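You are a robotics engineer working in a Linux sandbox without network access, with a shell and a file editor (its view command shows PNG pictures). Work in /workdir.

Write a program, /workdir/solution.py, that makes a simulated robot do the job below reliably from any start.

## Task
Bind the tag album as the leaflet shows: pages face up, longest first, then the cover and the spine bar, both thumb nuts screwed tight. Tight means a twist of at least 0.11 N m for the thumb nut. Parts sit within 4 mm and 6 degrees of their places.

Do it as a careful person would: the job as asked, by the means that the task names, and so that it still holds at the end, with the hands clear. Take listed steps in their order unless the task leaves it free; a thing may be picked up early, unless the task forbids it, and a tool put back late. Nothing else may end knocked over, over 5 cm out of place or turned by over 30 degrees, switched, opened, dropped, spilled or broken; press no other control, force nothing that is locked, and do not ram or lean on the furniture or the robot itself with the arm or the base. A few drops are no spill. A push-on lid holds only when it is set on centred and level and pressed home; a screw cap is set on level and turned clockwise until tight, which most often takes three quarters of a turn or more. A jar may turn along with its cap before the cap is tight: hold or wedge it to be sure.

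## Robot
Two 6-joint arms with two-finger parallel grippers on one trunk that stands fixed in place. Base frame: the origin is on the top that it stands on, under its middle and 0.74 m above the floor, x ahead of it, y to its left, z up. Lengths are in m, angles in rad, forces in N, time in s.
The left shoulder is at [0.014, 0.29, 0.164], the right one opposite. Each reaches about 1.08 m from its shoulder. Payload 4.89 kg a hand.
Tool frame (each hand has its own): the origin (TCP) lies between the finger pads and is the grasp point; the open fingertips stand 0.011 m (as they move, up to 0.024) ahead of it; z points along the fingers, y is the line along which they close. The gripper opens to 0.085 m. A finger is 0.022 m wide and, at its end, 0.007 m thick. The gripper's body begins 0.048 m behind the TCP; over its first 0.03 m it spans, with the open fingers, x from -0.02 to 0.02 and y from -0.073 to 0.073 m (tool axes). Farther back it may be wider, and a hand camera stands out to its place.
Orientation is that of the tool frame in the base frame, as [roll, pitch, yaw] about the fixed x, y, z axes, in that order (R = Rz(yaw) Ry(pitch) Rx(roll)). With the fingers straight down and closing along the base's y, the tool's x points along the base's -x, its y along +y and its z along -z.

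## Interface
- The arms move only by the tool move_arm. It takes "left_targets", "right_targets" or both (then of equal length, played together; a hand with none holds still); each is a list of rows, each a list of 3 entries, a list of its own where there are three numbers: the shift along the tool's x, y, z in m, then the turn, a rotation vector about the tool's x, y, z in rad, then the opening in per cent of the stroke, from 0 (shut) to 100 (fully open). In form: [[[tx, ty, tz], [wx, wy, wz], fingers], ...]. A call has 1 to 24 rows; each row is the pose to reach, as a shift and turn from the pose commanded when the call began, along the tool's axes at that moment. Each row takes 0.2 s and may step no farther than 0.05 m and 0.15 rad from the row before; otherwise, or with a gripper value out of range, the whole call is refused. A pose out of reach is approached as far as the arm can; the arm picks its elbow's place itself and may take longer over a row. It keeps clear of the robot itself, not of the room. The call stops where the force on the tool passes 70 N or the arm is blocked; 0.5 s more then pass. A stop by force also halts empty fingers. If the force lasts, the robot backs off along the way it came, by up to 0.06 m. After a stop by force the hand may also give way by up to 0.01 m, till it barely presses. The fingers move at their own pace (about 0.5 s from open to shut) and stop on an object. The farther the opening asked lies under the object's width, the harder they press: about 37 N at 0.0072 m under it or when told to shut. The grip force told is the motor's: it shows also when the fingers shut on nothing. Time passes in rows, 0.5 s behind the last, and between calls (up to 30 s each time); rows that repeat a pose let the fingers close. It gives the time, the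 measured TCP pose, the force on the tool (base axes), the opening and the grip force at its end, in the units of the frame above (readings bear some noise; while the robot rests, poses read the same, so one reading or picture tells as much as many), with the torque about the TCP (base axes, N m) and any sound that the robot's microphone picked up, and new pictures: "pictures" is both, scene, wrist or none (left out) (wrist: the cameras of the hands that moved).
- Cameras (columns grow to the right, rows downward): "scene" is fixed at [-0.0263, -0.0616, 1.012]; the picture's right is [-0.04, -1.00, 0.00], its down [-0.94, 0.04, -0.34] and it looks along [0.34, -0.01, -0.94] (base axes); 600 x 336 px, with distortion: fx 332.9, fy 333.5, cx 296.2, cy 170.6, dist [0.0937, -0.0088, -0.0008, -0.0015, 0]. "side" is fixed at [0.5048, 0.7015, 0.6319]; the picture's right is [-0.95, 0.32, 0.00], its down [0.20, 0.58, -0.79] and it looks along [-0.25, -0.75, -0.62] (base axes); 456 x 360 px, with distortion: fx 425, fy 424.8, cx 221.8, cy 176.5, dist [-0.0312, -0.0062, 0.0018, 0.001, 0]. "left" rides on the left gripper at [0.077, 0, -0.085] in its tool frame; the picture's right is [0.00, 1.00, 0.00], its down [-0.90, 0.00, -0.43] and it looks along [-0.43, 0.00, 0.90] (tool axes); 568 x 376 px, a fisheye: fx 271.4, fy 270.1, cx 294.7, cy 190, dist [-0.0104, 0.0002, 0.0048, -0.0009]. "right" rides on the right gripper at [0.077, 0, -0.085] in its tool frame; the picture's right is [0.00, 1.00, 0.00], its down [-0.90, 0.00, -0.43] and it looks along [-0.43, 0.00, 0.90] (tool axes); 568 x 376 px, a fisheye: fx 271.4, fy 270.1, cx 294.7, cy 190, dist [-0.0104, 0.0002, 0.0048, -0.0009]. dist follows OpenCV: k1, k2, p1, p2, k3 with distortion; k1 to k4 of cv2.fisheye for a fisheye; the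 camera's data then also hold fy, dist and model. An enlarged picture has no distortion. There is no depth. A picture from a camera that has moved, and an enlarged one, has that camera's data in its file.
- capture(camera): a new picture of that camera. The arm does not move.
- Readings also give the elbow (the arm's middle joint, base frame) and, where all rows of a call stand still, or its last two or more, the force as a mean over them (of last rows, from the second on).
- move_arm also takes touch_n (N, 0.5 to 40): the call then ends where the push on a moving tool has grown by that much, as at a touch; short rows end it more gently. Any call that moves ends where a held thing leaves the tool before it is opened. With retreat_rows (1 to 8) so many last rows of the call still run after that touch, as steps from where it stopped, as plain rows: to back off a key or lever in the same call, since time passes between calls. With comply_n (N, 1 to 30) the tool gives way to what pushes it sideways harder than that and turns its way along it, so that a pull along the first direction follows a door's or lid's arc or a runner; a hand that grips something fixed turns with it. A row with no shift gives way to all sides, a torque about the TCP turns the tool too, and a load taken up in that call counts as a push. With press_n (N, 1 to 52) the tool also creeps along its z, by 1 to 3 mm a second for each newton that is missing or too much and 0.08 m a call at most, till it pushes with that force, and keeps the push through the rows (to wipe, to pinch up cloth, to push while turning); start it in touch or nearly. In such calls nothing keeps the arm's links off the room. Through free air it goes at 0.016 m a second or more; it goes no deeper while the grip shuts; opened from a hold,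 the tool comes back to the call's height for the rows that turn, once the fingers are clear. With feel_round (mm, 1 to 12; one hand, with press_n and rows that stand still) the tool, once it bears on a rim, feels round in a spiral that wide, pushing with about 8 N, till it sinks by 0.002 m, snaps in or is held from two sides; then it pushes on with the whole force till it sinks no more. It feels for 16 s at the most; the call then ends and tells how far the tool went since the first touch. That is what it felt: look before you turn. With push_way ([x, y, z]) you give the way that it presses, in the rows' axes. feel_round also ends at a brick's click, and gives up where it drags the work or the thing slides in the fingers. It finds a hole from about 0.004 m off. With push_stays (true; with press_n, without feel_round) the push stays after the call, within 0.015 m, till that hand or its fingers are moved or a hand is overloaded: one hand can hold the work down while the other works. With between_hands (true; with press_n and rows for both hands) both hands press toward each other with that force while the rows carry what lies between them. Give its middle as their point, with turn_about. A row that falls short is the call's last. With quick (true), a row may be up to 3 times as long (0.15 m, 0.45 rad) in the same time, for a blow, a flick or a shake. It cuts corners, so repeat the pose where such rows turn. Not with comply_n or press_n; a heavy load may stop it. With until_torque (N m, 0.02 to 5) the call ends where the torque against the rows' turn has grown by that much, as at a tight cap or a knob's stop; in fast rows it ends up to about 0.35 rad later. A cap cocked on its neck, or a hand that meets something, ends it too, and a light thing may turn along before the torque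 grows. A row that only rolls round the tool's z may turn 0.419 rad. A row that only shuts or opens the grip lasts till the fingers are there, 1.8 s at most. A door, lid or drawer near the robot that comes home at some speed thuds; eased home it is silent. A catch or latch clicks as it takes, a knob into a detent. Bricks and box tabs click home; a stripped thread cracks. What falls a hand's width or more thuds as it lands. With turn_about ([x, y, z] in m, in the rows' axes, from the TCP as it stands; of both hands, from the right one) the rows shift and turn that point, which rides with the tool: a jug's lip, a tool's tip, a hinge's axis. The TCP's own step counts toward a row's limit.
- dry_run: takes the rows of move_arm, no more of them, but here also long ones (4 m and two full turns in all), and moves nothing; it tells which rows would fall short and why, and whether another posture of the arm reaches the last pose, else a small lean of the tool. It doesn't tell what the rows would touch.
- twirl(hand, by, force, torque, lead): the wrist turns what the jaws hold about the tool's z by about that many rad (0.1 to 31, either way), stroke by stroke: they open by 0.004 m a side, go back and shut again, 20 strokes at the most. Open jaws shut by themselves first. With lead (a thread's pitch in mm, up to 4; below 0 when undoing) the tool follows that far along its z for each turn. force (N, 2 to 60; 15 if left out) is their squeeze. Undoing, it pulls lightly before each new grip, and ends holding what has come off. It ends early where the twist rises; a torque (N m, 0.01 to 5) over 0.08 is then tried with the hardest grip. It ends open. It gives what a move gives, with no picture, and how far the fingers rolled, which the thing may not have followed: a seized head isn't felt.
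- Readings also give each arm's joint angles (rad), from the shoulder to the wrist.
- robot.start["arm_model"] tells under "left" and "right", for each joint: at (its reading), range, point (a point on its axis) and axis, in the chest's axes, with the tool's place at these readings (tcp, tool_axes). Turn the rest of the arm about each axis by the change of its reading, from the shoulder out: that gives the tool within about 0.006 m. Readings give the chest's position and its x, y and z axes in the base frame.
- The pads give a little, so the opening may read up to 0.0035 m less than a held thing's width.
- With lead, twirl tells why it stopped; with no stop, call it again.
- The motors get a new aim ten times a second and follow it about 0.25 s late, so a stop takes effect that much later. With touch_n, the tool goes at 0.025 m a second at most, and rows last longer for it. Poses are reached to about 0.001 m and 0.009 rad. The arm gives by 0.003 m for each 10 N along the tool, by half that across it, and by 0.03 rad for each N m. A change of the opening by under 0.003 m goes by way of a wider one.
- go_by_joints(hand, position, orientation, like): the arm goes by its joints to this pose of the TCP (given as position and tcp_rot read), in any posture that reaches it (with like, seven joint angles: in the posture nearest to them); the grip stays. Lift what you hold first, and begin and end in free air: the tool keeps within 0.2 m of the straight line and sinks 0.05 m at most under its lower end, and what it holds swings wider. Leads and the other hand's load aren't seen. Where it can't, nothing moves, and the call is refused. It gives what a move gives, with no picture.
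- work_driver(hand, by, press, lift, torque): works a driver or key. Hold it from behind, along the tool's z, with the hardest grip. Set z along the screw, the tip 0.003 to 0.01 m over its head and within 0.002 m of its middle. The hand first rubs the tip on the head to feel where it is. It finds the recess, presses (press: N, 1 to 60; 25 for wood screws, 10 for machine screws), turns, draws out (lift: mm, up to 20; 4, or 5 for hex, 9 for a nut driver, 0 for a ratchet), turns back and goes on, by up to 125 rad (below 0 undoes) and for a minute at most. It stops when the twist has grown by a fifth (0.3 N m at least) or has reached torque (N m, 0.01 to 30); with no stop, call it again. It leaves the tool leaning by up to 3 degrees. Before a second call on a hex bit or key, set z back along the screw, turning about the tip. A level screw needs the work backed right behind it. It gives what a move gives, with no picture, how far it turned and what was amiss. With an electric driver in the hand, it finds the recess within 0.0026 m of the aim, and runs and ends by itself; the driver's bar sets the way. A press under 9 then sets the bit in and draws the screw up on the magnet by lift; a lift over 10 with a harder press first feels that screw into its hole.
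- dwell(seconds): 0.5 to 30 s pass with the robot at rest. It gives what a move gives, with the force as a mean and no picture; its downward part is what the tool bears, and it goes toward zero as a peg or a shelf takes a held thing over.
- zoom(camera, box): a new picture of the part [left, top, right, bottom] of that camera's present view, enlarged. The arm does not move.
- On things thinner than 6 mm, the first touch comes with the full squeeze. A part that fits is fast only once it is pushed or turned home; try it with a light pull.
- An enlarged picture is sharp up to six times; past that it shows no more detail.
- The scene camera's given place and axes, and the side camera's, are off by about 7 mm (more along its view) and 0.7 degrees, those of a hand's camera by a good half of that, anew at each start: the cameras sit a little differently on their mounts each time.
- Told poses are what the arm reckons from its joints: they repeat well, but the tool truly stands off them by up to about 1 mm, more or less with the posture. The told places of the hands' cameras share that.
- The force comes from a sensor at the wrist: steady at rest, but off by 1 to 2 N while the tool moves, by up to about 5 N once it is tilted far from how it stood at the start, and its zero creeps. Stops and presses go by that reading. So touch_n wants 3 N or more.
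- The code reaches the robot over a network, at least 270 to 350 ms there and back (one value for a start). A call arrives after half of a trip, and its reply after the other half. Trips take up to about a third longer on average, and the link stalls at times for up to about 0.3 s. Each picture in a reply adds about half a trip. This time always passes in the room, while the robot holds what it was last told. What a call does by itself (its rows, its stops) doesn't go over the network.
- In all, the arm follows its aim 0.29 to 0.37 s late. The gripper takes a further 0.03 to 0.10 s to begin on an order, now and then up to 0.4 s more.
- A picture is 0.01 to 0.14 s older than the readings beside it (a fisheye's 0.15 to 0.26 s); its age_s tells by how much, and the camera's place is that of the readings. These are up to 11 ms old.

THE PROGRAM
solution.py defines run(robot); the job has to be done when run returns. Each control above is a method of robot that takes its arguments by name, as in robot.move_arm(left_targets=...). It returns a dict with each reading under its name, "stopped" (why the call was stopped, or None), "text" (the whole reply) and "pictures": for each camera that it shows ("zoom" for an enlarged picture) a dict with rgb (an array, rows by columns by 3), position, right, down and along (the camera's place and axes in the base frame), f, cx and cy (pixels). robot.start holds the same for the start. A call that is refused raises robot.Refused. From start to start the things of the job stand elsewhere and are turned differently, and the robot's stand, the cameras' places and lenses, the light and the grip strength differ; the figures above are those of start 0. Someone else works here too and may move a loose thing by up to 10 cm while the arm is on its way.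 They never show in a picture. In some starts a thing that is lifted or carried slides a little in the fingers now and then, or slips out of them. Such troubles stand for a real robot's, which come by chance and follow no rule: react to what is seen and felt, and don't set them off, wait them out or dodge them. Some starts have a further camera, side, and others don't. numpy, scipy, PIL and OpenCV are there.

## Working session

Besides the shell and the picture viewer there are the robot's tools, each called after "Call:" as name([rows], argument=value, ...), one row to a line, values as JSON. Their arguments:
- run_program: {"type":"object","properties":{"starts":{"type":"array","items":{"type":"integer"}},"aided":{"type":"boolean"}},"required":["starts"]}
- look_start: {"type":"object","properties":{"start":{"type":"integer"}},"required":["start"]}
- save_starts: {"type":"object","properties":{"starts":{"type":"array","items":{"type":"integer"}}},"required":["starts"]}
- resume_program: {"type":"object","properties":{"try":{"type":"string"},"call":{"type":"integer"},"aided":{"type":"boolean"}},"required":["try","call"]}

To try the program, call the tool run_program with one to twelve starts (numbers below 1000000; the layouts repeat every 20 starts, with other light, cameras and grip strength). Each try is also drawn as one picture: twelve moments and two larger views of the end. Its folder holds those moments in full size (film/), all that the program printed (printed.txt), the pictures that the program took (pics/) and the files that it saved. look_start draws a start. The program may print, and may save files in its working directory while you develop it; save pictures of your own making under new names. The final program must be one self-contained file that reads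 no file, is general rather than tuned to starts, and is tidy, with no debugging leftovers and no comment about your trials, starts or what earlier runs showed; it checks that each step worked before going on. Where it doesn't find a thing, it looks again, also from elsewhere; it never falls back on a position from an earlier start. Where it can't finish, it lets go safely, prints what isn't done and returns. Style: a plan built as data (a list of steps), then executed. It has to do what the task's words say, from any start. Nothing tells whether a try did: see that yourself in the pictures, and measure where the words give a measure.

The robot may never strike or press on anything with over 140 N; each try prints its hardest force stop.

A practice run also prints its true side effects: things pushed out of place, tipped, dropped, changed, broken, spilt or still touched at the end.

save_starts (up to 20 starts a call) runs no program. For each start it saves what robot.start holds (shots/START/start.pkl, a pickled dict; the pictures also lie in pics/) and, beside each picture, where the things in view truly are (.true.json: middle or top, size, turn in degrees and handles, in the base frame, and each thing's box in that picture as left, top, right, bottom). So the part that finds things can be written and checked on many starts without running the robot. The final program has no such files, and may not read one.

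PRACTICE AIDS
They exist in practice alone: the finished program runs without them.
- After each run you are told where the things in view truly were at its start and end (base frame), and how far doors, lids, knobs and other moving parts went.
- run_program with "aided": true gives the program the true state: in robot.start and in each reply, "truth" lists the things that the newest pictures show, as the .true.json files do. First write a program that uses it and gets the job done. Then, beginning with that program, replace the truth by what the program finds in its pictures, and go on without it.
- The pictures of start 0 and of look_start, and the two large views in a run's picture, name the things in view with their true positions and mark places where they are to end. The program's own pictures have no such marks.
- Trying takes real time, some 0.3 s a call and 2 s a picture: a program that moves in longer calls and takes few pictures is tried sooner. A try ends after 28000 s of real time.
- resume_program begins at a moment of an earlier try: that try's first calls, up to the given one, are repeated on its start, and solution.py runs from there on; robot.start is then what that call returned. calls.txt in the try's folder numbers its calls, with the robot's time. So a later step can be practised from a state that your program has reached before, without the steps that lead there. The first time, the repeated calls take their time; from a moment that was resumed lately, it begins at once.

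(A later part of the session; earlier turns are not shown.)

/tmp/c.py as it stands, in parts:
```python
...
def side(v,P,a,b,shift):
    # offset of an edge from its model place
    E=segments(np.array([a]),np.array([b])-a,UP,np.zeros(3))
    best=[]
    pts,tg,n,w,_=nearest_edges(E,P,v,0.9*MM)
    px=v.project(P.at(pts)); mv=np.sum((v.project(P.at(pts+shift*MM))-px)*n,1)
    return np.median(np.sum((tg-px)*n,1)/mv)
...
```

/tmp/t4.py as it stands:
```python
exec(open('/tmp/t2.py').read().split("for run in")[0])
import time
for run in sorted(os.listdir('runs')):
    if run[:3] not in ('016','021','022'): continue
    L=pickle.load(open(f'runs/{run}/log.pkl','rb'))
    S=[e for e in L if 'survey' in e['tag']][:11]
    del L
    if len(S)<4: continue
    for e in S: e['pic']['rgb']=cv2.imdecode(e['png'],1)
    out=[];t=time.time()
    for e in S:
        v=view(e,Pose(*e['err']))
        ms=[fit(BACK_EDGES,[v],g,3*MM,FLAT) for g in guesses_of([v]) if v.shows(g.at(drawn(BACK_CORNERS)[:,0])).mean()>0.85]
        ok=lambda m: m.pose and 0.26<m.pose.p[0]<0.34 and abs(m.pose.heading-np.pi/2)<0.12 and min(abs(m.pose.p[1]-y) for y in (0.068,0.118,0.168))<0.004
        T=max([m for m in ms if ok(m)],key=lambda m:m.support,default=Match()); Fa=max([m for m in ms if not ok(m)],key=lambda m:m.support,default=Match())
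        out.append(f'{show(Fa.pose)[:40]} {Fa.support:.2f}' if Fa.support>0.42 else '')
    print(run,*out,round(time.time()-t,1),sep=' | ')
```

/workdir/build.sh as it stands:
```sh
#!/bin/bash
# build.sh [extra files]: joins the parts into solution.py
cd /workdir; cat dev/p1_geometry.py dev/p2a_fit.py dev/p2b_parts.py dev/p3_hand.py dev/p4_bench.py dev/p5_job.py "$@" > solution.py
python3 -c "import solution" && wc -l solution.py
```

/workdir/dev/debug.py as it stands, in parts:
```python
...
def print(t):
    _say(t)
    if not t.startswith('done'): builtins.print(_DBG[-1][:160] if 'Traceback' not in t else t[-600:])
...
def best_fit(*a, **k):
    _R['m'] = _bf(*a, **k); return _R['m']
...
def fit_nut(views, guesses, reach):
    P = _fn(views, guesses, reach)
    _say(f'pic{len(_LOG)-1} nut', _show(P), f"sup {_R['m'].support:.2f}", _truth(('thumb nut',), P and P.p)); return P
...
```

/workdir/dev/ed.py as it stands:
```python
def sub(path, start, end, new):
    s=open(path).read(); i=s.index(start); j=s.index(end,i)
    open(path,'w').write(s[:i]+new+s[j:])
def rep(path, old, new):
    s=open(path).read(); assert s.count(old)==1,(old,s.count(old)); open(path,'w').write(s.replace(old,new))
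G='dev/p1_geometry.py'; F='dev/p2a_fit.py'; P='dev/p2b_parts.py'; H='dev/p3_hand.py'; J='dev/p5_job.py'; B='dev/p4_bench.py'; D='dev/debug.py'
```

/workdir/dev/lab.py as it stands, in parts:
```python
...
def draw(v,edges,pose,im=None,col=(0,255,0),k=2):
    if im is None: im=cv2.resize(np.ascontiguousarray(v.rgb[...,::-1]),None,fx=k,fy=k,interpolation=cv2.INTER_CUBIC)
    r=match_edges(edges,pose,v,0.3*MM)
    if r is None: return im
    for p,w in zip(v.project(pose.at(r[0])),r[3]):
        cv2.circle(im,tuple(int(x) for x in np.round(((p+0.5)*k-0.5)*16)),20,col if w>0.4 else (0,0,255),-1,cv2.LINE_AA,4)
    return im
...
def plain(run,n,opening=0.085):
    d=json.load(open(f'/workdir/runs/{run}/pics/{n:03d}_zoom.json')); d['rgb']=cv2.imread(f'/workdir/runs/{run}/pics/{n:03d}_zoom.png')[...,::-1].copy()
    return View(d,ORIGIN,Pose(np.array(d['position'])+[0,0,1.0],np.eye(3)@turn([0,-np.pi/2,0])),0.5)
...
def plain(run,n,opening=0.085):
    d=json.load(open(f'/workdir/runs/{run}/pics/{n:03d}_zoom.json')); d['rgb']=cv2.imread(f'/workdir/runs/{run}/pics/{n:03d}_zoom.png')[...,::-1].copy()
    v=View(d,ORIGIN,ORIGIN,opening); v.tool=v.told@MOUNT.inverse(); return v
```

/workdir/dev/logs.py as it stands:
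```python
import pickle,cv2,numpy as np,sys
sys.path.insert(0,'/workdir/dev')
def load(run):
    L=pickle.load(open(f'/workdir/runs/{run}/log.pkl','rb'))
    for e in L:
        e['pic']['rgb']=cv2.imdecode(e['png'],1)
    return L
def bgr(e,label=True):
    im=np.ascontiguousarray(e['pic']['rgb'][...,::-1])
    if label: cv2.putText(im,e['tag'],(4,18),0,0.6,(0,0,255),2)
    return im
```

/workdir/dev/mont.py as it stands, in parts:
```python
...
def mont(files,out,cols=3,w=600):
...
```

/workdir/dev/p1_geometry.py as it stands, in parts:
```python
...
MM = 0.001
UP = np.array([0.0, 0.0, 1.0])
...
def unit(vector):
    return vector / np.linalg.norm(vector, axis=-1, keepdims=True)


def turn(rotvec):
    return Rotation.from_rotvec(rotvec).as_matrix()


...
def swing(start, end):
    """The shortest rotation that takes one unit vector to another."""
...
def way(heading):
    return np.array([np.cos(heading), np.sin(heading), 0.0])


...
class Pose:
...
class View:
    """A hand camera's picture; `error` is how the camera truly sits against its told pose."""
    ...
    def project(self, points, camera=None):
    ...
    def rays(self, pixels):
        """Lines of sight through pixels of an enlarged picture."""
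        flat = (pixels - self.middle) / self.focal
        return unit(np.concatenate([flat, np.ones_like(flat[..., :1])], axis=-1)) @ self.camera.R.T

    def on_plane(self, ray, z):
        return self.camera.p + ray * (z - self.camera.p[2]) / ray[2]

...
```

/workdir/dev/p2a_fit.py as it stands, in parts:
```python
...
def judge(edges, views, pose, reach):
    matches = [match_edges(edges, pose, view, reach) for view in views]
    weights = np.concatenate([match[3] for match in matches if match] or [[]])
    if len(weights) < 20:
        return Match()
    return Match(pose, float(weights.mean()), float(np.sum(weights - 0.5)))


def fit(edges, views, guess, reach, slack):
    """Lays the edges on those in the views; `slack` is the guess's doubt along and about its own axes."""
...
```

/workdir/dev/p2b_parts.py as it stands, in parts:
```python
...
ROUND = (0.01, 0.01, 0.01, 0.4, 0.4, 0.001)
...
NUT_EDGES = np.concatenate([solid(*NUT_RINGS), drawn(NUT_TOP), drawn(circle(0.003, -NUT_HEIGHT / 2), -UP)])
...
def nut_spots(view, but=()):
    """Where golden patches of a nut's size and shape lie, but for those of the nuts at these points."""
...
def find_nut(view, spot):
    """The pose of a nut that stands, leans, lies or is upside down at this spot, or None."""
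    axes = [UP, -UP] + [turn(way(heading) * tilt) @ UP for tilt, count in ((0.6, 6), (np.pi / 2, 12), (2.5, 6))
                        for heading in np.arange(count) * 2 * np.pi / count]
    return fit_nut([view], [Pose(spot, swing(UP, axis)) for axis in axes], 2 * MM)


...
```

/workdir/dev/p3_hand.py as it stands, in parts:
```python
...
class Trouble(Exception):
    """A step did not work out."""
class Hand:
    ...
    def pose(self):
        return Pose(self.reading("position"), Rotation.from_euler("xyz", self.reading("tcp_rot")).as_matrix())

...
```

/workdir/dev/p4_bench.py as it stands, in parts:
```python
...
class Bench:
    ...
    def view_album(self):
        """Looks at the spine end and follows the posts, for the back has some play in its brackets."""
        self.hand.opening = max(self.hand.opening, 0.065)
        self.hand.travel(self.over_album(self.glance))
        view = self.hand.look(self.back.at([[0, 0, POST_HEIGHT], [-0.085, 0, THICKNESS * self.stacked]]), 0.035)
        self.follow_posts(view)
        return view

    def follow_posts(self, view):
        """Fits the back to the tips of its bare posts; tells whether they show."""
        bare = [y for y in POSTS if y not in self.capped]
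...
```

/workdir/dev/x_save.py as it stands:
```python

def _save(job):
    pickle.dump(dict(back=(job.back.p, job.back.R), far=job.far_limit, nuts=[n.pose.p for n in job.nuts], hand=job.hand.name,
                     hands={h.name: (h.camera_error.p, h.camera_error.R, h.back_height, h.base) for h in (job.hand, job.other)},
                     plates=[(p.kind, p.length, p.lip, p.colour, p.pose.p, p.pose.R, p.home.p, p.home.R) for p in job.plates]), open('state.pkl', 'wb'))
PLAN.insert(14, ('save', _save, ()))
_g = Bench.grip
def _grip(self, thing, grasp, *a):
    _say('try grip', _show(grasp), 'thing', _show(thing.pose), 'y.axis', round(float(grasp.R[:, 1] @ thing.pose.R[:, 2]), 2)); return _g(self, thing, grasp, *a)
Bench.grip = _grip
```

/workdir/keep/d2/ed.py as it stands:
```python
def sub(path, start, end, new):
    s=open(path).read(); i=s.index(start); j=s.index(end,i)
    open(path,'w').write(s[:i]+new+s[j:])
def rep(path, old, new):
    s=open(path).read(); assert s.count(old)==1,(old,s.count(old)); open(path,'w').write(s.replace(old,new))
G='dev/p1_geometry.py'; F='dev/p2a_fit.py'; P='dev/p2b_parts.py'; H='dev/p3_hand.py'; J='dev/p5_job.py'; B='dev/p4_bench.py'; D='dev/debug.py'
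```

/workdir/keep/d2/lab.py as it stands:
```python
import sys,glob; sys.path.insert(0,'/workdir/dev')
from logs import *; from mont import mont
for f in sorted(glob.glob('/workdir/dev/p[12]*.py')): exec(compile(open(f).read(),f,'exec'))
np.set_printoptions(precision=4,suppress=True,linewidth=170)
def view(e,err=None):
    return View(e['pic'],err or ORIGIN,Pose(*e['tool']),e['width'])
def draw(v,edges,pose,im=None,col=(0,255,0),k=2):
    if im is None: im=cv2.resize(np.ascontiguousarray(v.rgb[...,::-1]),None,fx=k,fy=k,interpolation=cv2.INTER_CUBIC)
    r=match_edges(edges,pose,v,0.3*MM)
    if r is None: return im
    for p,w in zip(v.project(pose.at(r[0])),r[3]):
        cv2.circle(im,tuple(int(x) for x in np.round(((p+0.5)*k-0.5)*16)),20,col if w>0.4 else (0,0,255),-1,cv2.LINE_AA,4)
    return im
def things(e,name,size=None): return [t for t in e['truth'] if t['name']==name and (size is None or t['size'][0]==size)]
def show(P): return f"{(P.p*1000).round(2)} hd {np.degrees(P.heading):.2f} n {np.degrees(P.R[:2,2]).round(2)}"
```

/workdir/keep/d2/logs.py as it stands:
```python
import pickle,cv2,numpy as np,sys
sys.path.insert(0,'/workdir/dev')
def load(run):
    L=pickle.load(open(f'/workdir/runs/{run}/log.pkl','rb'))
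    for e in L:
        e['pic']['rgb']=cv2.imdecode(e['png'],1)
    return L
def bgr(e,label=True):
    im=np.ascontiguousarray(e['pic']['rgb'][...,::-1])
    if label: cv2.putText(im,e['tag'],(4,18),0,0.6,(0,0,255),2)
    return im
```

```bash
cd /workdir && cat > /tmp/t1.py <<'E'
exec(open('dev/lab.py').read())
import time
R='035_start123455'; ims=[]
for a,b in ((362,363),(370,371),(397,398),(408,409)):
    va,vb=plain(R,a),plain(R,b)
    spot=min(nut_spots(va),key=lambda s:np.linalg.norm(s-[0.131,0.177,0.009]))
    axes = [UP, -UP] + [turn(way(heading) * tilt) @ UP for tilt, count in ((0.6, 6), (np.pi / 2, 12), (2.5, 6)) for heading in np.arange(count) * 2 * np.pi / count]
    t=time.time()
    ms=[fit(NUT_EDGES,[vb],Pose(spot,swing(UP,ax)),2*MM,ROUND) for ax in axes]
    ms.sort(key=lambda m:-m.score)
    print(a,spot,time.time()-t)
    for m in ms[:4]: print('  ',round(m.support,2),round(m.score,1),(m.pose.p*1000).round(1),m.pose.R[:,2].round(2))
    ims.append(draw(vb,NUT_EDGES,ms[0].pose,k=1))
    m2=fit(NUT_EDGES,[vb],ms[0].pose,2*MM,ROUND); m3=fit(NUT_EDGES,[vb],m2.pose,1*MM,ROUND)
    print('  refit',round(m2.support,2),round(m3.support,2),(m3.pose.p*1000).round(1),m3.pose.R[:,2].round(2))
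    best=max((fit(NUT_EDGES,[vb],Pose(spot+unit(spot-vb.camera.p)*d,swing(UP,way(h))),2*MM,ROUND) for d in (-0.01,0,0.01) for h in np.arange(24)*np.pi/12),key=lambda m:m.score)
    print('  dense',round(best.support,2),(best.pose.p*1000).round(1),best.pose.R[:,2].round(2))
    ims.append(draw(vb,NUT_EDGES,best.pose,k=1))
mont(ims,'/tmp/m4.png',4,380)
E
python3 /tmp/t1.py
```

```text
362 [0.1355 0.1726 0.007 ] 0.40951085090637207
   0.59 10.7 [135.4 176.   13.1] [ 0.65  0.74 -0.14]
   0.6 9.8 [135.9 167.4  -4.7] [ 0.67 -0.71 -0.23]
   0.57 8.1 [135.3 175.4  10.9] [ 0.67  0.73 -0.11]
   0.56 7.5 [135.7 168.4  -2.9] [ 0.71 -0.39  0.59]
  refit 0.64 0.74 [136.2 170.9  -1.9] [ 0.66  0.72 -0.24]
  dense 0.87 [134.1 172.    3.1] [-0.77  0.64  0.  ]
370 [0.1352 0.1727 0.007 ] 0.3145291805267334
   0.87 43.9 [134. 172.   3.] [-0.77  0.64  0.  ]
   0.6 9.4 [134.3 170.5  -0.2] [-0.73  0.36 -0.59]
   0.6 9.3 [135.6 167.6  -4.3] [ 0.67 -0.71 -0.22]
   0.57 8.3 [135.3 175.5  11.3] [ 0.67  0.73 -0.13]
  refit 0.87 0.87 [134.  171.9   2.8] [-0.76  0.64  0.01]
  dense 0.87 [134.  172.    2.9] [-0.77  0.64  0.01]
397 [0.1353 0.1727 0.007 ] 0.3116316795349121
   0.88 44.6 [134.1 171.9   2.9] [-0.77  0.64  0.  ]
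   0.6 11.6 [135.3 175.6  11.6] [ 0.67  0.74 -0.11]
   0.6 11.4 [135.3 175.1  10.3] [ 0.67  0.74 -0.11]
   0.6 9.1 [134.5 170.3  -0.5] [-0.71  0.36 -0.61]
  refit 0.88 0.88 [134.1 171.8   2.8] [-0.77  0.64  0.01]
  dense 0.88 [134.1 171.9   2.9] [-0.77  0.64  0.  ]
408 [0.1349 0.1728 0.007 ] 0.41639208793640137
   0.88 44.3 [133.9 172.    2.7] [-0.77  0.64  0.  ]
   0.6 12.0 [135.  175.7  11.5] [ 0.67  0.74 -0.11]
   0.59 10.1 [135.  175.4  10.5] [ 0.67  0.74 -0.11]
   0.6 9.0 [134.3 170.4  -0.7] [-0.7   0.36 -0.62]
  refit 0.87 0.87 [133.9 171.9   2.6] [-0.77  0.64  0.01]
  dense 0.88 [133.9 172.    2.8] [-0.77  0.64  0.  ]
```

View /tmp/m4.png

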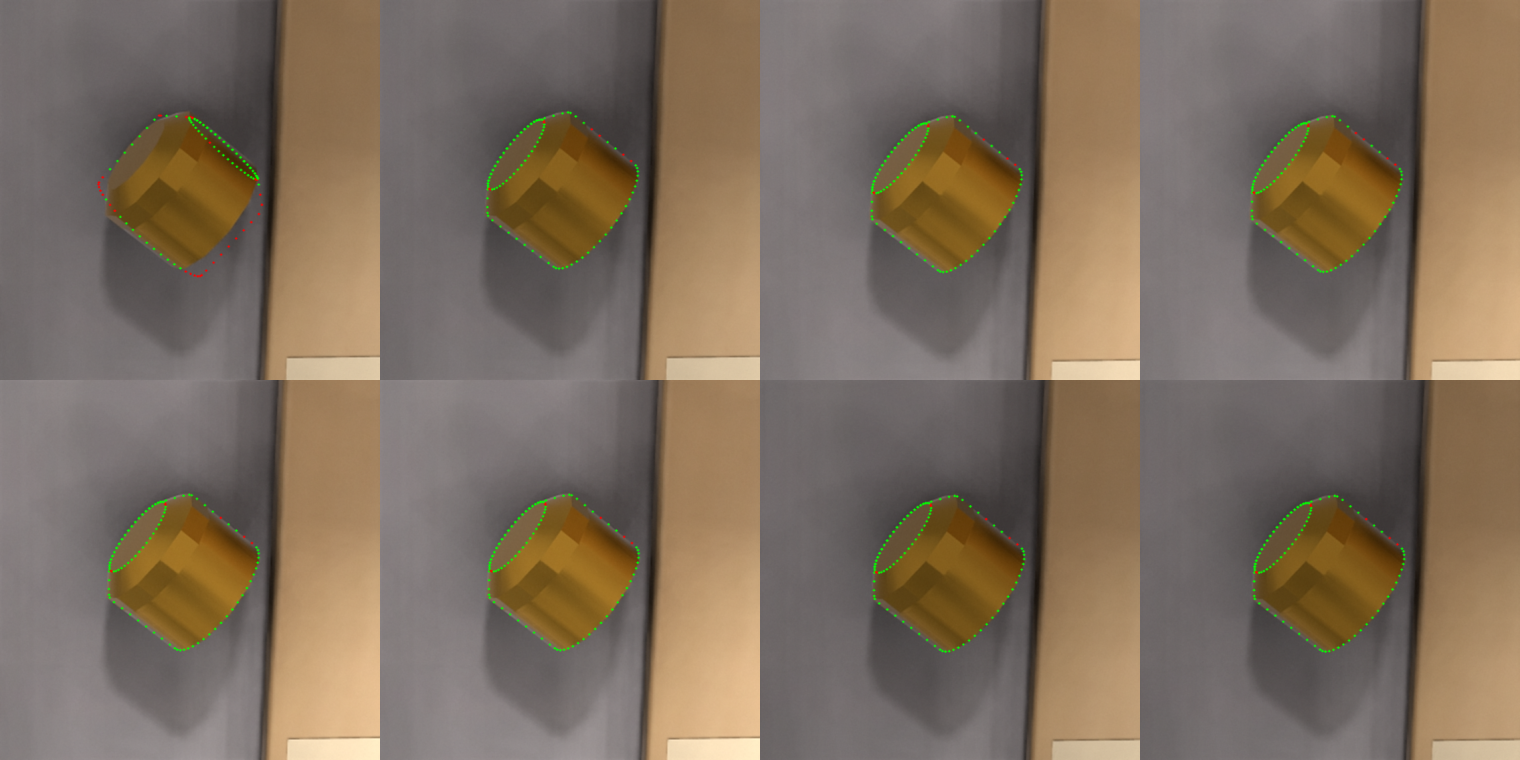

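```bash
cd /workdir && nproc && cat dev/logs.py && cat > /tmp/t2.py <<'E'
exec(open('dev/lab.py').read())
import pickle,time
from multiprocessing import Pool
cv2.setNumThreads(1)
cases=[]
for f in sorted(glob.glob('runs/0[23]*/log.pkl')):
    L=pickle.load(open(f,'rb'))
    for i,e in enumerate(L):
        if e['tag'].endswith('locate_nut') and i and 'view_of' in L[i-1]['tag'] and 'err' in e: cases.append((f,i))
print(len(cases))
def mk(e):
    p=dict(e['pic']); p['rgb']=cv2.imdecode(e['png'],1); return View(p,Pose(*e['err']),Pose(*e['tool']),e['width'])
def axes_(spec): return [UP,-UP]+[turn(way(h)*t)@UP for t,c in spec for h in np.arange(c)*2*np.pi/c]
A0=axes_(((0.6,6),(np.pi/2,12),(2.5,6))); A1=axes_(((0.6,12),(np.pi/2,24),(2.5,12))); 
def run(c):
    L=pickle.load(open(c[0],'rb')); va,vb=mk(L[c[1]-1]),mk(L[c[1]])
    sp=nut_spots(va)
    if not sp: return None
    mid=np.array(vb.rgb.shape[1::-1])/2
    spot=min(sp,key=lambda s:np.linalg.norm(vb.project(s)-mid))
    out=[]
    ray=unit(spot-vb.camera.p); side=swing(UP,ray)
    rng=np.random.default_rng(c[1])
    for k in range(3):
        s=spot+(side@np.r_[rng.normal(0,0.6*MM,2),rng.normal(0,4*MM)] if k else 0)
        def go(axes,spots): return best_fit(NUT_EDGES,[vb],[Pose(p,swing(UP,a)) for a in axes for p in spots],2*MM,ROUND,tries=999)
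        m0=go(A0,[s]); m1=go(A1,[s]); m2=go(A0,[s+d*ray for d in (-0.008,0,0.008)]); m3=go(A1,[s+d*ray for d in (-0.008,0,0.008)])
        m4=max(m1,go(A1,[m1.pose.p]),key=lambda m:m.score) if m1.pose else m1
        out.append([(m.score,m.support,m.pose.R[:,2] if m.pose else UP) for m in (m0,m1,m2,m3,m4)])
    return c,out
with Pool(4) as P: res=[r for r in P.map(run,cases) if r]
pickle.dump(res,open('/tmp/res2.pkl','wb'))
E
timeout 570 python3 /tmp/t2.py
```

```text
2
import pickle,cv2,numpy as np,sys
sys.path.insert(0,'/workdir/dev')
def load(run):
    L=pickle.load(open(f'/workdir/runs/{run}/log.pkl','rb'))
    for e in L:
        e['pic']['rgb']=cv2.imdecode(e['png'],1)
    return L
def bgr(e,label=True):
    im=np.ascontiguousarray(e['pic']['rgb'][...,::-1])
    if label: cv2.putText(im,e['tag'],(4,18),0,0.6,(0,0,255),2)
    return im
123
```

```bash
cd /workdir && sed -i 's/Pool(4)/Pool(2)/; s/for k in range(3)/for k in range(2)/' /tmp/t2.py && OMP_NUM_THREADS=1 OPENBLAS_NUM_THREADS=1 python3 /tmp/t2.py; echo finished
```

```text
123
finished
```

```bash
cd /workdir && python3 - <<'E'
import pickle,numpy as np
res=pickle.load(open('/tmp/res2.pkl','rb'))
names=['now(26)','axes(50)','depth(78)','both(150)','axes+recentre(100)']
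tot=np.zeros((5,3),int); n=0; nl=0
for c,out in res:
    best=max((m for o in out for m in o),key=lambda m:m[0])
    if best[1]<0.68: print('no nut',c,round(best[1],2)); continue
    lying=best[2][2]<0.9
    for o in out:
        n+=1; nl+=lying
        for j,m in enumerate(o):
            ok=m[2]@best[2]>0.99 and m[1]>=0.68
            tot[j,0 if ok else 1 if m[1]<0.68 else 2]+=1
            if not ok and j in (0,3,4): print(names[j],c,'sup',round(m[1],2),'best',round(best[1],2),best[2].round(2),round(float(m[2]@best[2]),2))
print(n,nl)
for a,b in zip(names,tot): print(a,'right/missed/wrong',b)
E
```

```text
now(26) ('runs/022_start15/log.pkl', 53) sup 0.71 best 0.87 [-0.76  0.65  0.01] -0.98
axes+recentre(100) ('runs/022_start15/log.pkl', 53) sup 0.71 best 0.87 [-0.76  0.65  0.01] -0.98
now(26) ('runs/022_start15/log.pkl', 53) sup 0.6 best 0.87 [-0.76  0.65  0.01] -0.96
axes+recentre(100) ('runs/022_start15/log.pkl', 53) sup 0.71 best 0.87 [-0.76  0.65  0.01] -0.98
now(26) ('runs/022_start15/log.pkl', 76) sup 0.63 best 0.89 [ 0.01 -0.    1.  ] 0.94
axes+recentre(100) ('runs/022_start15/log.pkl', 76) sup 0.65 best 0.89 [ 0.01 -0.    1.  ] 0.94
now(26) ('runs/022_start6/log.pkl', 69) sup 0.67 best 0.85 [ 0.   -0.02  1.  ] 0.93
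axes+recentre(100) ('runs/022_start6/log.pkl', 69) sup 0.67 best 0.85 [ 0.   -0.02  1.  ] 0.93
now(26) ('runs/025_start55/log.pkl', 90) sup 0.74 best 0.9 [-0.76  0.65  0.01] -0.98
now(26) ('runs/025_start55/log.pkl', 90) sup 0.78 best 0.9 [-0.76  0.65  0.01] -0.05
both(150) ('runs/025_start55/log.pkl', 90) sup 0.78 best 0.9 [-0.76  0.65  0.01] -0.05
now(26) ('runs/030_start5215/log.pkl', 53) sup 0.71 best 0.9 [-0.77  0.64  0.01] -0.98
axes+recentre(100) ('runs/030_start5215/log.pkl', 53) sup 0.71 best 0.9 [-0.77  0.64  0.01] -0.98
now(26) ('runs/030_start5215/log.pkl', 53) sup 0.61 best 0.9 [-0.77  0.64  0.01] 0.97
now(26) ('runs/030_start5215/log.pkl', 63) sup 0.68 best 0.87 [0.07 1.   0.01] -0.56
now(26) ('runs/031_start5215/log.pkl', 3) sup 0.68 best 0.89 [-0.86  0.52  0.01] 0.01
both(150) ('runs/031_start5215/log.pkl', 3) sup 0.74 best 0.89 [-0.86  0.52  0.01] -0.05
axes+recentre(100) ('runs/031_start5215/log.pkl', 3) sup 0.74 best 0.89 [-0.86  0.52  0.01] -0.04
now(26) ('runs/032_start6015/log.pkl', 52) sup 0.76 best 0.9 [-0.77  0.64  0.01] -0.97
now(26) ('runs/032_start6015/log.pkl', 52) sup 0.64 best 0.9 [-0.77  0.64  0.01] 0.77
now(26) ('runs/032_start6015/log.pkl', 58) sup 0.74 best 0.91 [-0.77  0.64  0.01] -0.97
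axes+recentre(100) ('runs/032_start6015/log.pkl', 58) sup 0.74 best 0.91 [-0.77  0.64  0.01] -0.97
now(26) ('runs/032_start6015/log.pkl', 64) sup 0.69 best 0.89 [0.86 0.51 0.07] -0.98
now(26) ('runs/032_start6015/log.pkl', 64) sup 0.7 best 0.89 [0.86 0.51 0.07] -0.98
now(26) ('runs/032_start6135/log.pkl', 65) sup 0.7 best 0.9 [-0.76  0.65  0.01] -0.94
axes+recentre(100) ('runs/032_start6135/log.pkl', 65) sup 0.7 best 0.9 [-0.76  0.65  0.01] -0.94
now(26) ('runs/032_start6135/log.pkl', 65) sup 0.64 best 0.9 [-0.76  0.65  0.01] 0.8
now(26) ('runs/032_start6135/log.pkl', 72) sup 0.82 best 0.92 [1.   0.   0.03] -1.0
axes+recentre(100) ('runs/032_start6135/log.pkl', 72) sup 0.84 best 0.92 [1.   0.   0.03] -1.0
now(26) ('runs/032_start6255/log.pkl', 53) sup 0.73 best 0.9 [-0.76  0.65  0.  ] -0.98
axes+recentre(100) ('runs/032_start6255/log.pkl', 53) sup 0.75 best 0.9 [-0.76  0.65  0.  ] -0.98
now(26) ('runs/032_start6255/log.pkl', 53) sup 0.74 best 0.9 [-0.76  0.65  0.  ] -0.98
axes+recentre(100) ('runs/032_start6255/log.pkl', 53) sup 0.75 best 0.9 [-0.76  0.65  0.  ] -0.98
246 46
now(26) right/missed/wrong [226   8  12]
axes(50) right/missed/wrong [229   4  13]
depth(78) right/missed/wrong [240   0   6]
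both(150) right/missed/wrong [244   0   2]
axes+recentre(100) right/missed/wrong [235   2   9]
```

```bash
cd /workdir && cat > /tmp/t3.py <<'E'
exec(open('dev/lab.py').read())
import pickle,time
from multiprocessing import Pool
cv2.setNumThreads(1)
res=pickle.load(open('/tmp/res2.pkl','rb'))
cases=[]
for c,out in res:
    best=max((m for o in out for m in o),key=lambda m:m[0])
    if best[2][2]<0.9 or any(m[2]@best[2]<0.99 or m[1]<0.68 for o in out for m in o): cases.append((c,best))
print(len(cases))
def mk(e):
    p=dict(e['pic']); p['rgb']=cv2.imdecode(e['png'],1); return View(p,Pose(*e['err']),Pose(*e['tool']),e['width'])
def axes_(spec): return [UP,-UP]+[turn(way(h)*t)@UP for t,c in spec for h in np.arange(c)*2*np.pi/c]
A0=axes_(((0.6,6),(np.pi/2,12),(2.5,6))); A1=axes_(((0.6,6),(np.pi/2,24),(2.5,6)))
def run(cb):
    c,best=cb
    L=pickle.load(open(c[0],'rb')); va,vb=mk(L[c[1]-1]),mk(L[c[1]])
    mid=np.array(vb.rgb.shape[1::-1])/2
    spot=min(nut_spots(va),key=lambda s:np.linalg.norm(vb.project(s)-mid))
    ray=unit(spot-vb.camera.p); side=swing(UP,ray); out=[]
    rng=np.random.default_rng(c[1]+5)
    for k in range(3):
        s=spot+(side@np.r_[rng.normal(0,0.5*MM,2),rng.normal(0,4*MM)] if k else 0)
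        def go(g,reach=2*MM): return best_fit(NUT_EDGES,[vb],[Pose(p,swing(UP,a)) for p,a in g],reach,ROUND,tries=999)
        ms=[go([(s,a) for a in A0],3*MM),
            go([(s+d*a,a) for a in A0 for d in (-1.5*MM,0,1.5*MM)]),
            go([(s+d*a,a) for a in A0 for d in (0,1*MM,2*MM)]),
            go([(s+d*ray,a) for a in A1 for d in (-0.008,0,0.008)]),
            go([(s+d*ray+e*a,a) for a in A0 for d in (-0.008,0,0.008) for e in (0,1.5*MM)])]
        out.append([0 if m.support>=0.68 and m.pose.R[:,2]@best[2]>0.99 else 1 if m.support<0.68 else 2 for m in ms])
    return out
with Pool(2) as P: R=np.concatenate(P.map(run,cases))
for j,n in enumerate(['reach3','axis+-1.5','axis 0,1,2','A1 depth','depth x axis']): print(n,np.bincount(R[:,j],minlength=3))
E
OMP_NUM_THREADS=1 OPENBLAS_NUM_THREADS=1 python3 /tmp/t3.py
```

```text
25
reach3 [63  2 10]
axis+-1.5 [70  0  5]
axis 0,1,2 [70  0  5]
A1 depth [65  0 10]
depth x axis [70  0  5]
```

```bash
cd /workdir && python3 - <<'E'
s=open('/tmp/t3.py').read()
a=s.index("        ms=[go("); b=s.index("        out.append(")
s=s[:a]+"""        ms=[go([(s+d*a,a) for a in A0 for d in (-1.5*MM,0,1.5*MM)]),go([(s+d*a+e*ray,a) for a in A0 for d in (-1.5*MM,0,1.5*MM) for e in (-0.005,0.005)])]
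        for j,m in enumerate(ms):
            if m.pose.R[:,2]@best[2]<0.99: print(j,c,k,round(m.support,2),round(m.score,1),m.pose.R[:,2].round(2),'ref',round(best[1],2),round(best[0],1),best[2].round(2),flush=True)
"""+s[b:]
s=s.replace("['reach3','axis+-1.5','axis 0,1,2','A1 depth','depth x axis']","['axis','axis x depth']")
open('/tmp/t4.py','w').write(s)
E
OMP_NUM_THREADS=1 OPENBLAS_NUM_THREADS=1 python3 /tmp/t4.py
```

```text
25
0 ('runs/032_start6255/log.pkl', 59) 0 0.81 32.7 [ 0.99 -0.17 -0.  ] ref 0.9 30.6 [0.16 0.99 0.  ]
1 ('runs/032_start6255/log.pkl', 59) 0 0.81 33.1 [ 0.99 -0.17 -0.  ] ref 0.9 30.6 [0.16 0.99 0.  ]
0 ('runs/032_start6255/log.pkl', 59) 2 0.81 32.7 [ 0.99 -0.17 -0.  ] ref 0.9 30.6 [0.16 0.99 0.  ]
1 ('runs/032_start6255/log.pkl', 59) 2 0.83 36.4 [ 0.99 -0.16 -0.01] ref 0.9 30.6 [0.16 0.99 0.  ]
0 ('runs/032_start6255/log.pkl', 64) 0 0.81 36.9 [-0.99 -0.03 -0.1 ] ref 0.85 32.7 [ 1.   -0.02 -0.01]
1 ('runs/032_start6255/log.pkl', 64) 0 0.81 37.1 [-0.99 -0.03 -0.1 ] ref 0.85 32.7 [ 1.   -0.02 -0.01]
0 ('runs/032_start6255/log.pkl', 64) 1 0.72 25.4 [-1.   -0.01 -0.05] ref 0.85 32.7 [ 1.   -0.02 -0.01]
1 ('runs/032_start6255/log.pkl', 64) 1 0.81 37.0 [-0.99 -0.02 -0.12] ref 0.85 32.7 [ 1.   -0.02 -0.01]
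0 ('runs/032_start6255/log.pkl', 64) 2 0.8 35.5 [-1.   -0.03 -0.09] ref 0.85 32.7 [ 1.   -0.02 -0.01]
1 ('runs/032_start6255/log.pkl', 64) 2 0.81 37.0 [-0.99 -0.03 -0.1 ] ref 0.85 32.7 [ 1.   -0.02 -0.01]
axis [70  0  5]
axis x depth [70  0  5]
```

```bash
cd /workdir && cat > /tmp/t5.py <<'E'
exec(open('/tmp/t3.py').read().split("def run(cb)")[0])
L=pickle.load(open('runs/032_start6255/log.pkl','rb')); ims=[]
for i in (59,64):
    va,vb=mk(L[i-1]),mk(L[i]); mid=np.array(vb.rgb.shape[1::-1])/2
    s=min(nut_spots(va),key=lambda s:np.linalg.norm(vb.project(s)-mid)); ray=unit(s-vb.camera.p)
    ms=[fit(NUT_EDGES,[vb],Pose(s+d*a+e*ray,swing(UP,a)),2*MM,ROUND) for a in A0 for d in (-1.5*MM,0,1.5*MM) for e in (-0.005,0.005)]
    ims.append(vb.rgb[...,::-1].copy())
    for key in (lambda m:m.score,lambda m:m.support):
        m=max(ms,key=key); print(i,round(m.support,2),round(m.score,1),(m.pose.p*1000).round(1),m.pose.R[:,2].round(2)); ims.append(draw(vb,NUT_EDGES,m.pose,k=1))
mont(ims,'/tmp/m5.png',3,450)
E
python3 /tmp/t5.py; grep -E 'pic(5[3-9]|6[0-9]) nut|grip' runs/032_start6255/dbg.txt | tail -22 | cut -c1-170
```

```text
25
59 0.81 33.1 [124.  256.9   3.6] [ 0.99 -0.17 -0.  ]
59 0.9 30.6 [122.2 256.1   7.6] [0.16 0.99 0.  ]
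64 0.81 37.1 [391.3 184.4  11.5] [-0.99 -0.03 -0.1 ]
64 0.85 32.6 [391.8 185.8  15. ] [ 1.   -0.02 -0.01]
[315s #207] grip tcp [390.5  96.   29.5] hd 90.0 tilt 179.7 w 0.0556 F 29.5 held [37.4  0.3  9.4] hd 0.2 tilt 179.8
[335s #221] try grip [195.6 145.6  28.8] hd 179.9 tilt 179.0 thing [195.5 145.6  19.9] hd 179.9 tilt 1.0 y.axis 0.0
[341s #224] grip tcp [195.3 145.7  29. ] hd -180.0 tilt 178.8 w 0.0559 F 33.2 held [-0.3 -0.1  9.1] hd 0.1 tilt 179.6
[373s #246] pic53 nut [133.3 177.4  10.3] hd 37.3 tilt 79.8 sup 0.73 
[397s #297] pic54 nut None sup 0.34 
[397s #297] pic54 nut None sup 0.35 
[406s #304] pic57 nut None sup 0.26 
[411s #312] pic59 nut [122.2 256.2   7.4] hd -9.1 tilt 89.9 sup 0.90 
[434s #357] pic60 nut [122.1 255.8   8.7] hd -8.4 tilt 90.7 sup 0.87 
[436s #358] try grip [135.3 257.2  26.7] hd -174.1 tilt 139.9 thing [122.1 255.8   8.7] hd -8.4 tilt 90.7 y.axis 0.97
[442s #361] grip tcp [135.5 257.5  26.1] hd -174.3 tilt 139.6 w 0.014 F 33.7 held [-1.  -0.2 22. ] hd -161.6 tilt 98.7
[458s #371] pic62 nut None sup 0.26 
[461s #375] pic64 nut [392.4 184.6  12. ] hd 179.0 tilt 92.9 sup 0.78 
[468s #379] pic65 nut [391.6 186.   15.4] hd -1.9 tilt 88.3 sup 0.79 
[470s #380] try grip [398.7 185.7  34.7] hd 178.1 tilt 159.9 thing [391.6 186.   15.4] hd -1.9 tilt 88.3 y.axis 0.02
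[475s #383] grip tcp [398.9 185.4  34.5] hd 178.2 tilt 159.9 w 0.0175 F 27.7 held [ 0.3  0.4 20.4] hd 179.8 tilt 111.8
[491s #393] pic67 nut None sup 0.27 
[494s #397] pic69 nut [390.6 194.5  13.7] hd 0.0 tilt 0.3 sup 0.83 
[502s #402] try grip [390.4 194.8  35. ] hd 89.6 tilt 180.0 thing [390.4 194.8  14.5] hd -0.0 tilt 0.2 y.axis 0.0
[507s #405] grip tcp [390.  194.8  35.1] hd 89.7 tilt 179.7 w 0.0175 F 29.9 held [-0.1  0.4 20.6] hd 89.7 tilt 179.5
[698s #447] try grip [ 95.9 105.8  27.4] hd 104.6 tilt 180.0 thing [ 95.9 105.8   6.9] hd 0.0 tilt 0.4 y.axis 0.01
[703s #450] grip tcp [ 96.2 106.   27.6] hd 104.8 tilt 179.9 w 0.0173 F 24.4 held [-0.2 -0.3 20.7] hd 104.8 tilt 179.5
```

View /tmp/m5.png

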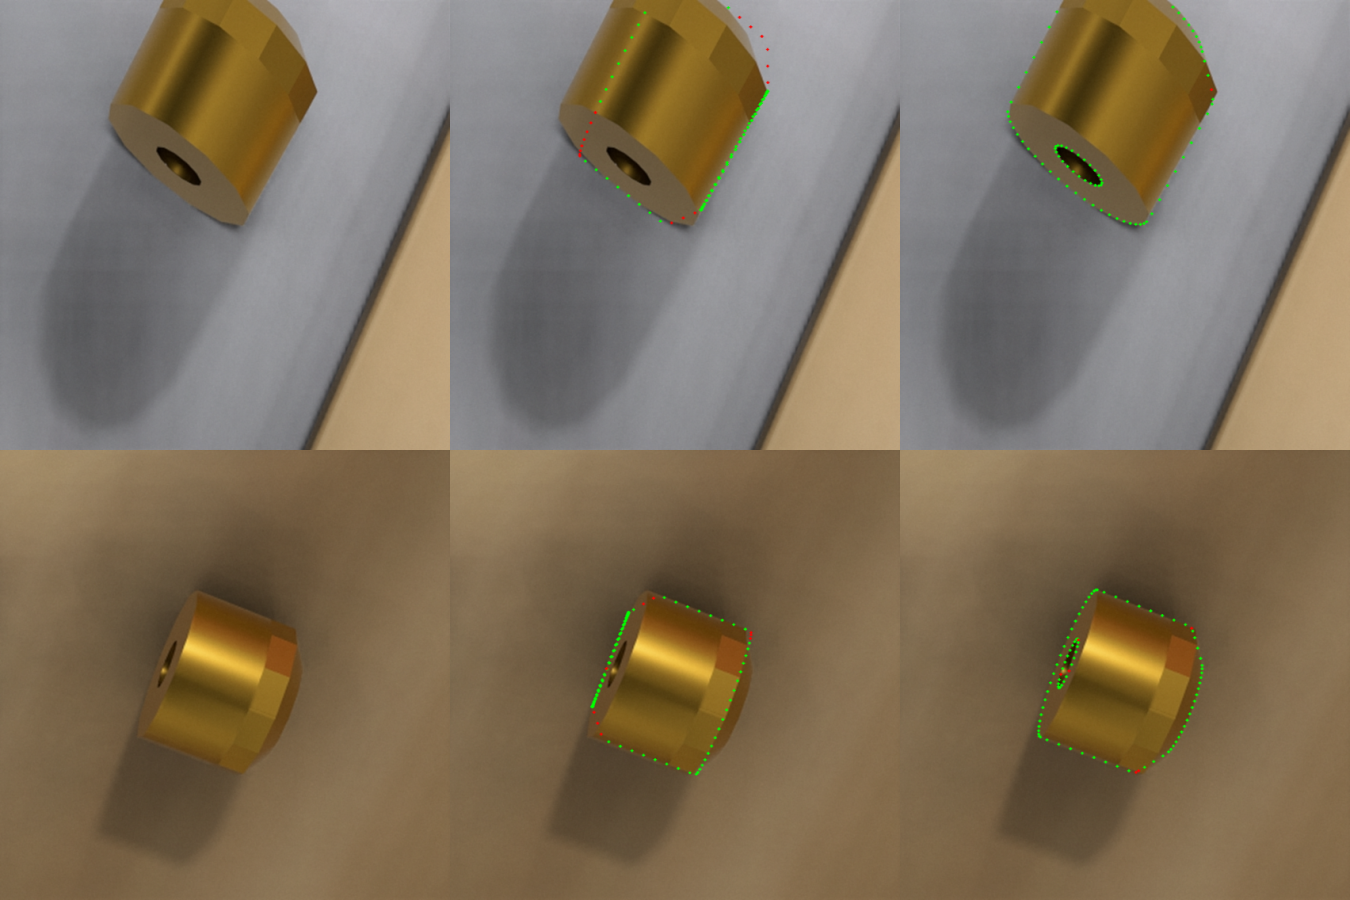

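```bash
cd /workdir && cat > /tmp/t6.py <<'E'
exec(open('/tmp/t3.py').read().split("def run(cb)")[0])
cases=[c for c,_ in res]
def run(c):
    L=pickle.load(open(c[0],'rb')); va,vb=mk(L[c[1]-1]),mk(L[c[1]])
    mid=np.array(vb.rgb.shape[1::-1])/2
    spot=min(nut_spots(va),key=lambda s:np.linalg.norm(vb.project(s)-mid))
    ray=unit(spot-vb.camera.p); side=swing(UP,ray); out=[]
    rng=np.random.default_rng(c[1]+9)
    for k in range(3):
        s=spot+(side@np.r_[rng.normal(0,0.5*MM,2),rng.normal(0,4*MM)] if k else 0)
        ms=[fit(NUT_EDGES,[vb],Pose(s+d*a,swing(UP,a)),2*MM,ROUND) for a in A0 for d in (-1.5*MM,0,1.5*MM)]
        out.append([(m.score,m.support,m.pose.R[:,2],m.pose.p) for m in ms if m.pose])
    return c,out
with Pool(2) as P: pickle.dump(P.map(run,cases),open('/tmp/res6.pkl','wb'))
E
OMP_NUM_THREADS=1 OPENBLAS_NUM_THREADS=1 python3 /tmp/t6.py; python3 - <<'E'
import pickle,numpy as np
res=pickle.load(open('/tmp/res6.pkl','rb'))
dis=0; incons={'score':0,'support':0}; margins=[]
for c,out in res:
    for name,j in (('score',0),('support',1)):
        bs=[max(o,key=lambda m:m[j]) for o in out]
        incons[name]+=any(b[2]@bs[0][2]<0.99 for b in bs)
    for o in out:
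        a,b=max(o,key=lambda m:m[0]),max(o,key=lambda m:m[1])
        margins.append((b[1]-max([m[1] for m in o if m[2]@b[2]<0.97]),c))
        if a[2]@b[2]<0.99: print(c,'score:',round(a[0],1),round(a[1],2),a[2].round(2),'support:',round(b[0],1),round(b[1],2),b[2].round(2))
print(incons); print([(round(m,2),c[0][5:-8],c[1]) for m,c in sorted(margins)[:14]])
E
```

```text
25
('runs/032_start6255/log.pkl', 59) score: 32.7 0.81 [ 0.99 -0.17 -0.  ] support: 30.6 0.9 [0.16 0.99 0.  ]
('runs/032_start6255/log.pkl', 59) score: 33.1 0.81 [ 0.99 -0.17 -0.  ] support: 30.6 0.9 [0.16 0.99 0.  ]
('runs/032_start6255/log.pkl', 59) score: 33.1 0.81 [ 0.99 -0.17 -0.  ] support: 30.6 0.9 [0.16 0.99 0.  ]
('runs/032_start6255/log.pkl', 64) score: 37.0 0.81 [-0.99 -0.03 -0.1 ] support: 32.2 0.84 [ 1.   -0.02 -0.01]
('runs/032_start6255/log.pkl', 64) score: 37.1 0.81 [-0.99 -0.03 -0.1 ] support: 32.6 0.85 [ 1.   -0.02 -0.01]
{'score': 0, 'support': 1}
[(0.03, '032_start6255', 64), (0.03, '032_start6255', 64), (0.03, '032_start6255', 64), (0.08, '025_start57', 76), (0.09, '032_start6255', 59), (0.09, '025_start57', 76), (0.09, '032_start6255', 59), (0.09, '025_start57', 76), (0.09, '032_start6255', 59), (0.09, '032_start6010', 63), (0.09, '032_start6010', 63), (0.09, '032_start6010', 63), (0.1, '032_start6135', 72), (0.1, '032_start6135', 72)]
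```

```bash
cd /workdir && python3 - <<'E'
exec(open('dev/ed.py').read())
rep(P,'''    return fit_nut([view], [Pose(spot, swing(UP, axis)) for axis in axes], 2 * MM)
''','''    guesses = [Pose(spot + shift * axis, swing(UP, axis)) for axis in axes for shift in (-1.5 * MM, 0, 1.5 * MM)]
    matches = [fit(NUT_EDGES, [view], guess, 2 * MM, ROUND) for guess in guesses]
    pose = max(matches, key=lambda match: match.support).pose     # the score would favour a top that shows edge-on
    return pose and fit_nut([view], [pose], MM)
''')
rep(B,'''                    return view
        self.doubts += 1
        raise Trouble("no loose nut''','''                    return view
            self.doubts += bool(spots)
        self.doubts += 1
        raise Trouble("no loose nut''')
E
awk 'length>120 {print FILENAME": "FNR}' dev/p*.py
cat > /tmp/t7.py <<'E'
exec(open('/tmp/t3.py').read().split("def run(cb)")[0])
res6=pickle.load(open('/tmp/res6.pkl','rb'))
def run(co):
    c,out=co
    ref=max((m for o in out for m in o),key=lambda m:m[1])
    L=pickle.load(open(c[0],'rb')); va,vb=mk(L[c[1]-1]),mk(L[c[1]])
    mid=np.array(vb.rgb.shape[1::-1])/2
    spot=min(nut_spots(va),key=lambda s:np.linalg.norm(vb.project(s)-mid))
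    p=find_nut(vb,spot)
    return c,(None if p is None else (round(float(p.R[:,2]@ref[2]),3),round(float(np.linalg.norm(p.p-ref[3]))*1000,1)))
with Pool(2) as Q: R=Q.map(run,res6)
print([r for r in R if r[1] is None or r[1][0]<0.995 or r[1][1]>2], len(R))
# false places: bare wood, leaflet, post, album
R='035_start123455'
for n in (374,377,383,388,391,401):
    v=plain(R,n); rng=np.random.default_rng(n); hits=[]
    for k in range(5):
        px=rng.uniform(0.25,0.75,2)*v.rgb.shape[1::-1]; hits.append(find_nut(v,v.on_plane(v.rays(px),0.015)) is not None)
    print(n,hits)
for a,b in ((362,363),(370,371),(397,398)):
    va,vb=plain(R,a),plain(R,b); print(find_nut(vb,min(nut_spots(va),key=lambda s:np.linalg.norm(s-[0.131,0.177,0.009]))).R[:,2])
E
OMP_NUM_THREADS=1 OPENBLAS_NUM_THREADS=1 python3 /tmp/t7.py; ./build.sh dev/debug.py dev/x_save.py
```

```text
25
[(('runs/032_start6255/log.pkl', 64), (-0.993, 3.9))] 123
374 [True, False, False, False, False]
377 [False, False, False, False, False]
383 [False, False, False, False, False]
388 [False, False, False, False, False]
391 [False, False, False, False, False]
401 [False, False, False, False, False]
[-0.7657  0.6431  0.005 ]
[-0.7649  0.6441  0.005 ]
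[-0.7656  0.6434  0.005 ]
1765 solution.py
```

```bash
cd /workdir && cat > /tmp/t8.py <<'E'
exec(open('dev/lab.py').read())
from multiprocessing import Pool
cv2.setNumThreads(1)
A0=[UP,-UP]+[turn(way(h)*t)@UP for t,c in ((0.6,6),(np.pi/2,12),(2.5,6)) for h in np.arange(c)*2*np.pi/c]
R='035_start123455'
jobs=[]
for n,z in ((374,0.025),(383,0.02),(401,0.03),(391,0.03),(358,0.03)):
    v=plain(R,n); red,g,blue=np.moveaxis(v.smooth,-1,0)
    mask=((blue+6)/(red+6)<0.35); ys,xs=np.nonzero(mask); rng=np.random.default_rng(n)
    for k in rng.choice(len(xs),16): jobs.append((n,xs[k],ys[k],z))
def run(j):
    n,x,y,z=j; v=plain(R,n); s=v.on_plane(v.rays(np.array([x,y],float)),z)
    old=fit_nut([v],[Pose(s,swing(UP,a)) for a in A0],2*MM); new=find_nut(v,s)
    d=lambda p: None if p is None else (round(judge(NUT_EDGES,[v],p,0.3*MM).support,2),(p.p*1000).round().tolist(),round(float(unit(v.camera.p-p.p)@p.R[:,2]),2))
    return n,d(old),d(new)
with Pool(2) as P:
    for r in P.map(run,jobs):
        if r[1] or r[2]: print(r)
print(len(jobs))
E
OMP_NUM_THREADS=1 OPENBLAS_NUM_THREADS=1 python3 /tmp/t8.py
```

```text
(374, (0.7, [283.0, 61.0, 44.0], -0.05), None)
(374, (0.77, [275.0, 61.0, 44.0], -0.05), None)
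(374, (0.77, [271.0, 60.0, 40.0], 0.05), None)
(374, None, (0.74, [296.0, 61.0, 44.0], -0.02))
(374, (0.74, [297.0, 47.0, 28.0], 0.0), (0.74, [297.0, 47.0, 29.0], -0.01))
(374, (0.69, [290.0, 71.0, 51.0], -0.06), None)
(374, (0.73, [294.0, 61.0, 44.0], -0.05), (0.72, [297.0, 49.0, 12.0], 0.05))
(374, (0.71, [299.0, 52.0, 35.0], 0.05), (0.72, [300.0, 52.0, 35.0], 0.05))
(374, (0.74, [283.0, 60.0, 41.0], 0.05), None)
(374, (0.72, [299.0, 52.0, 35.0], 0.04), (0.74, [297.0, 47.0, 29.0], -0.01))
(383, (0.79, [496.0, -68.0, 24.0], 0.04), (0.71, [493.0, -69.0, 32.0], 0.03))
(383, None, (0.73, [504.0, -69.0, -2.0], 0.04))
(383, (0.75, [522.0, -52.0, 23.0], 0.04), (0.75, [522.0, -52.0, 23.0], 0.04))
(383, (0.8, [509.0, -61.0, 38.0], 0.05), (0.69, [507.0, -61.0, 42.0], 0.01))
(383, (0.81, [495.0, -61.0, 27.0], 0.04), (0.72, [494.0, -61.0, 29.0], 0.02))
(383, (0.76, [522.0, -69.0, 23.0], 0.04), (0.69, [507.0, -61.0, 42.0], 0.01))
(383, (0.79, [495.0, -61.0, 26.0], 0.04), (0.72, [494.0, -61.0, 29.0], 0.02))
(383, (0.8, [509.0, -61.0, 39.0], 0.05), (0.69, [507.0, -61.0, 42.0], 0.01))
(383, (0.74, [498.0, -53.0, 35.0], 0.05), None)
(383, (0.77, [495.0, -54.0, 32.0], 0.04), (0.72, [493.0, -54.0, 32.0], 0.03))
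(383, (0.73, [505.0, -61.0, 33.0], 0.05), None)
(383, None, (0.72, [494.0, -61.0, 29.0], 0.02))
(383, (0.73, [503.0, -61.0, 30.0], 0.05), None)
(383, (0.83, [493.0, -54.0, 31.0], 0.04), (0.72, [493.0, -54.0, 32.0], 0.03))
(383, (0.73, [504.0, -61.0, 32.0], 0.04), None)
(383, (0.74, [495.0, -54.0, 32.0], 0.05), (0.7, [492.0, -54.0, 34.0], -0.04))
(401, None, (0.77, [296.0, 162.0, 46.0], 0.87))
(401, (0.76, [296.0, 162.0, 46.0], 0.86), (0.77, [296.0, 162.0, 46.0], 0.87))
(391, (0.68, [296.0, 150.0, 30.0], 0.36), (0.86, [296.0, 158.0, 40.0], -0.78))
(391, (0.78, [292.0, 154.0, 29.0], 0.05), (0.75, [292.0, 155.0, 30.0], 0.05))
(391, (0.81, [293.0, 152.0, 28.0], 0.04), (0.8, [293.0, 151.0, 27.0], 0.04))
(391, None, (0.68, [296.0, 150.0, 30.0], 0.35))
(358, (0.77, [291.0, 69.0, 41.0], -0.04), (0.69, [291.0, 70.0, 41.0], -0.02))
(358, (0.72, [284.0, 69.0, 40.0], -0.04), None)
(358, (0.73, [260.0, 69.0, 41.0], -0.04), None)
(358, (0.77, [274.0, 68.0, 39.0], 0.04), None)
(358, (0.7, [294.0, 68.0, 39.0], 0.01), (0.71, [293.0, 69.0, 41.0], -0.01))
(358, None, (0.72, [257.0, 52.0, 28.0], -0.04))
(358, (0.76, [296.0, 163.0, 46.0], 0.97), (0.76, [296.0, 163.0, 46.0], 0.97))
(358, (0.72, [264.0, 69.0, 40.0], -0.04), None)
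80
```

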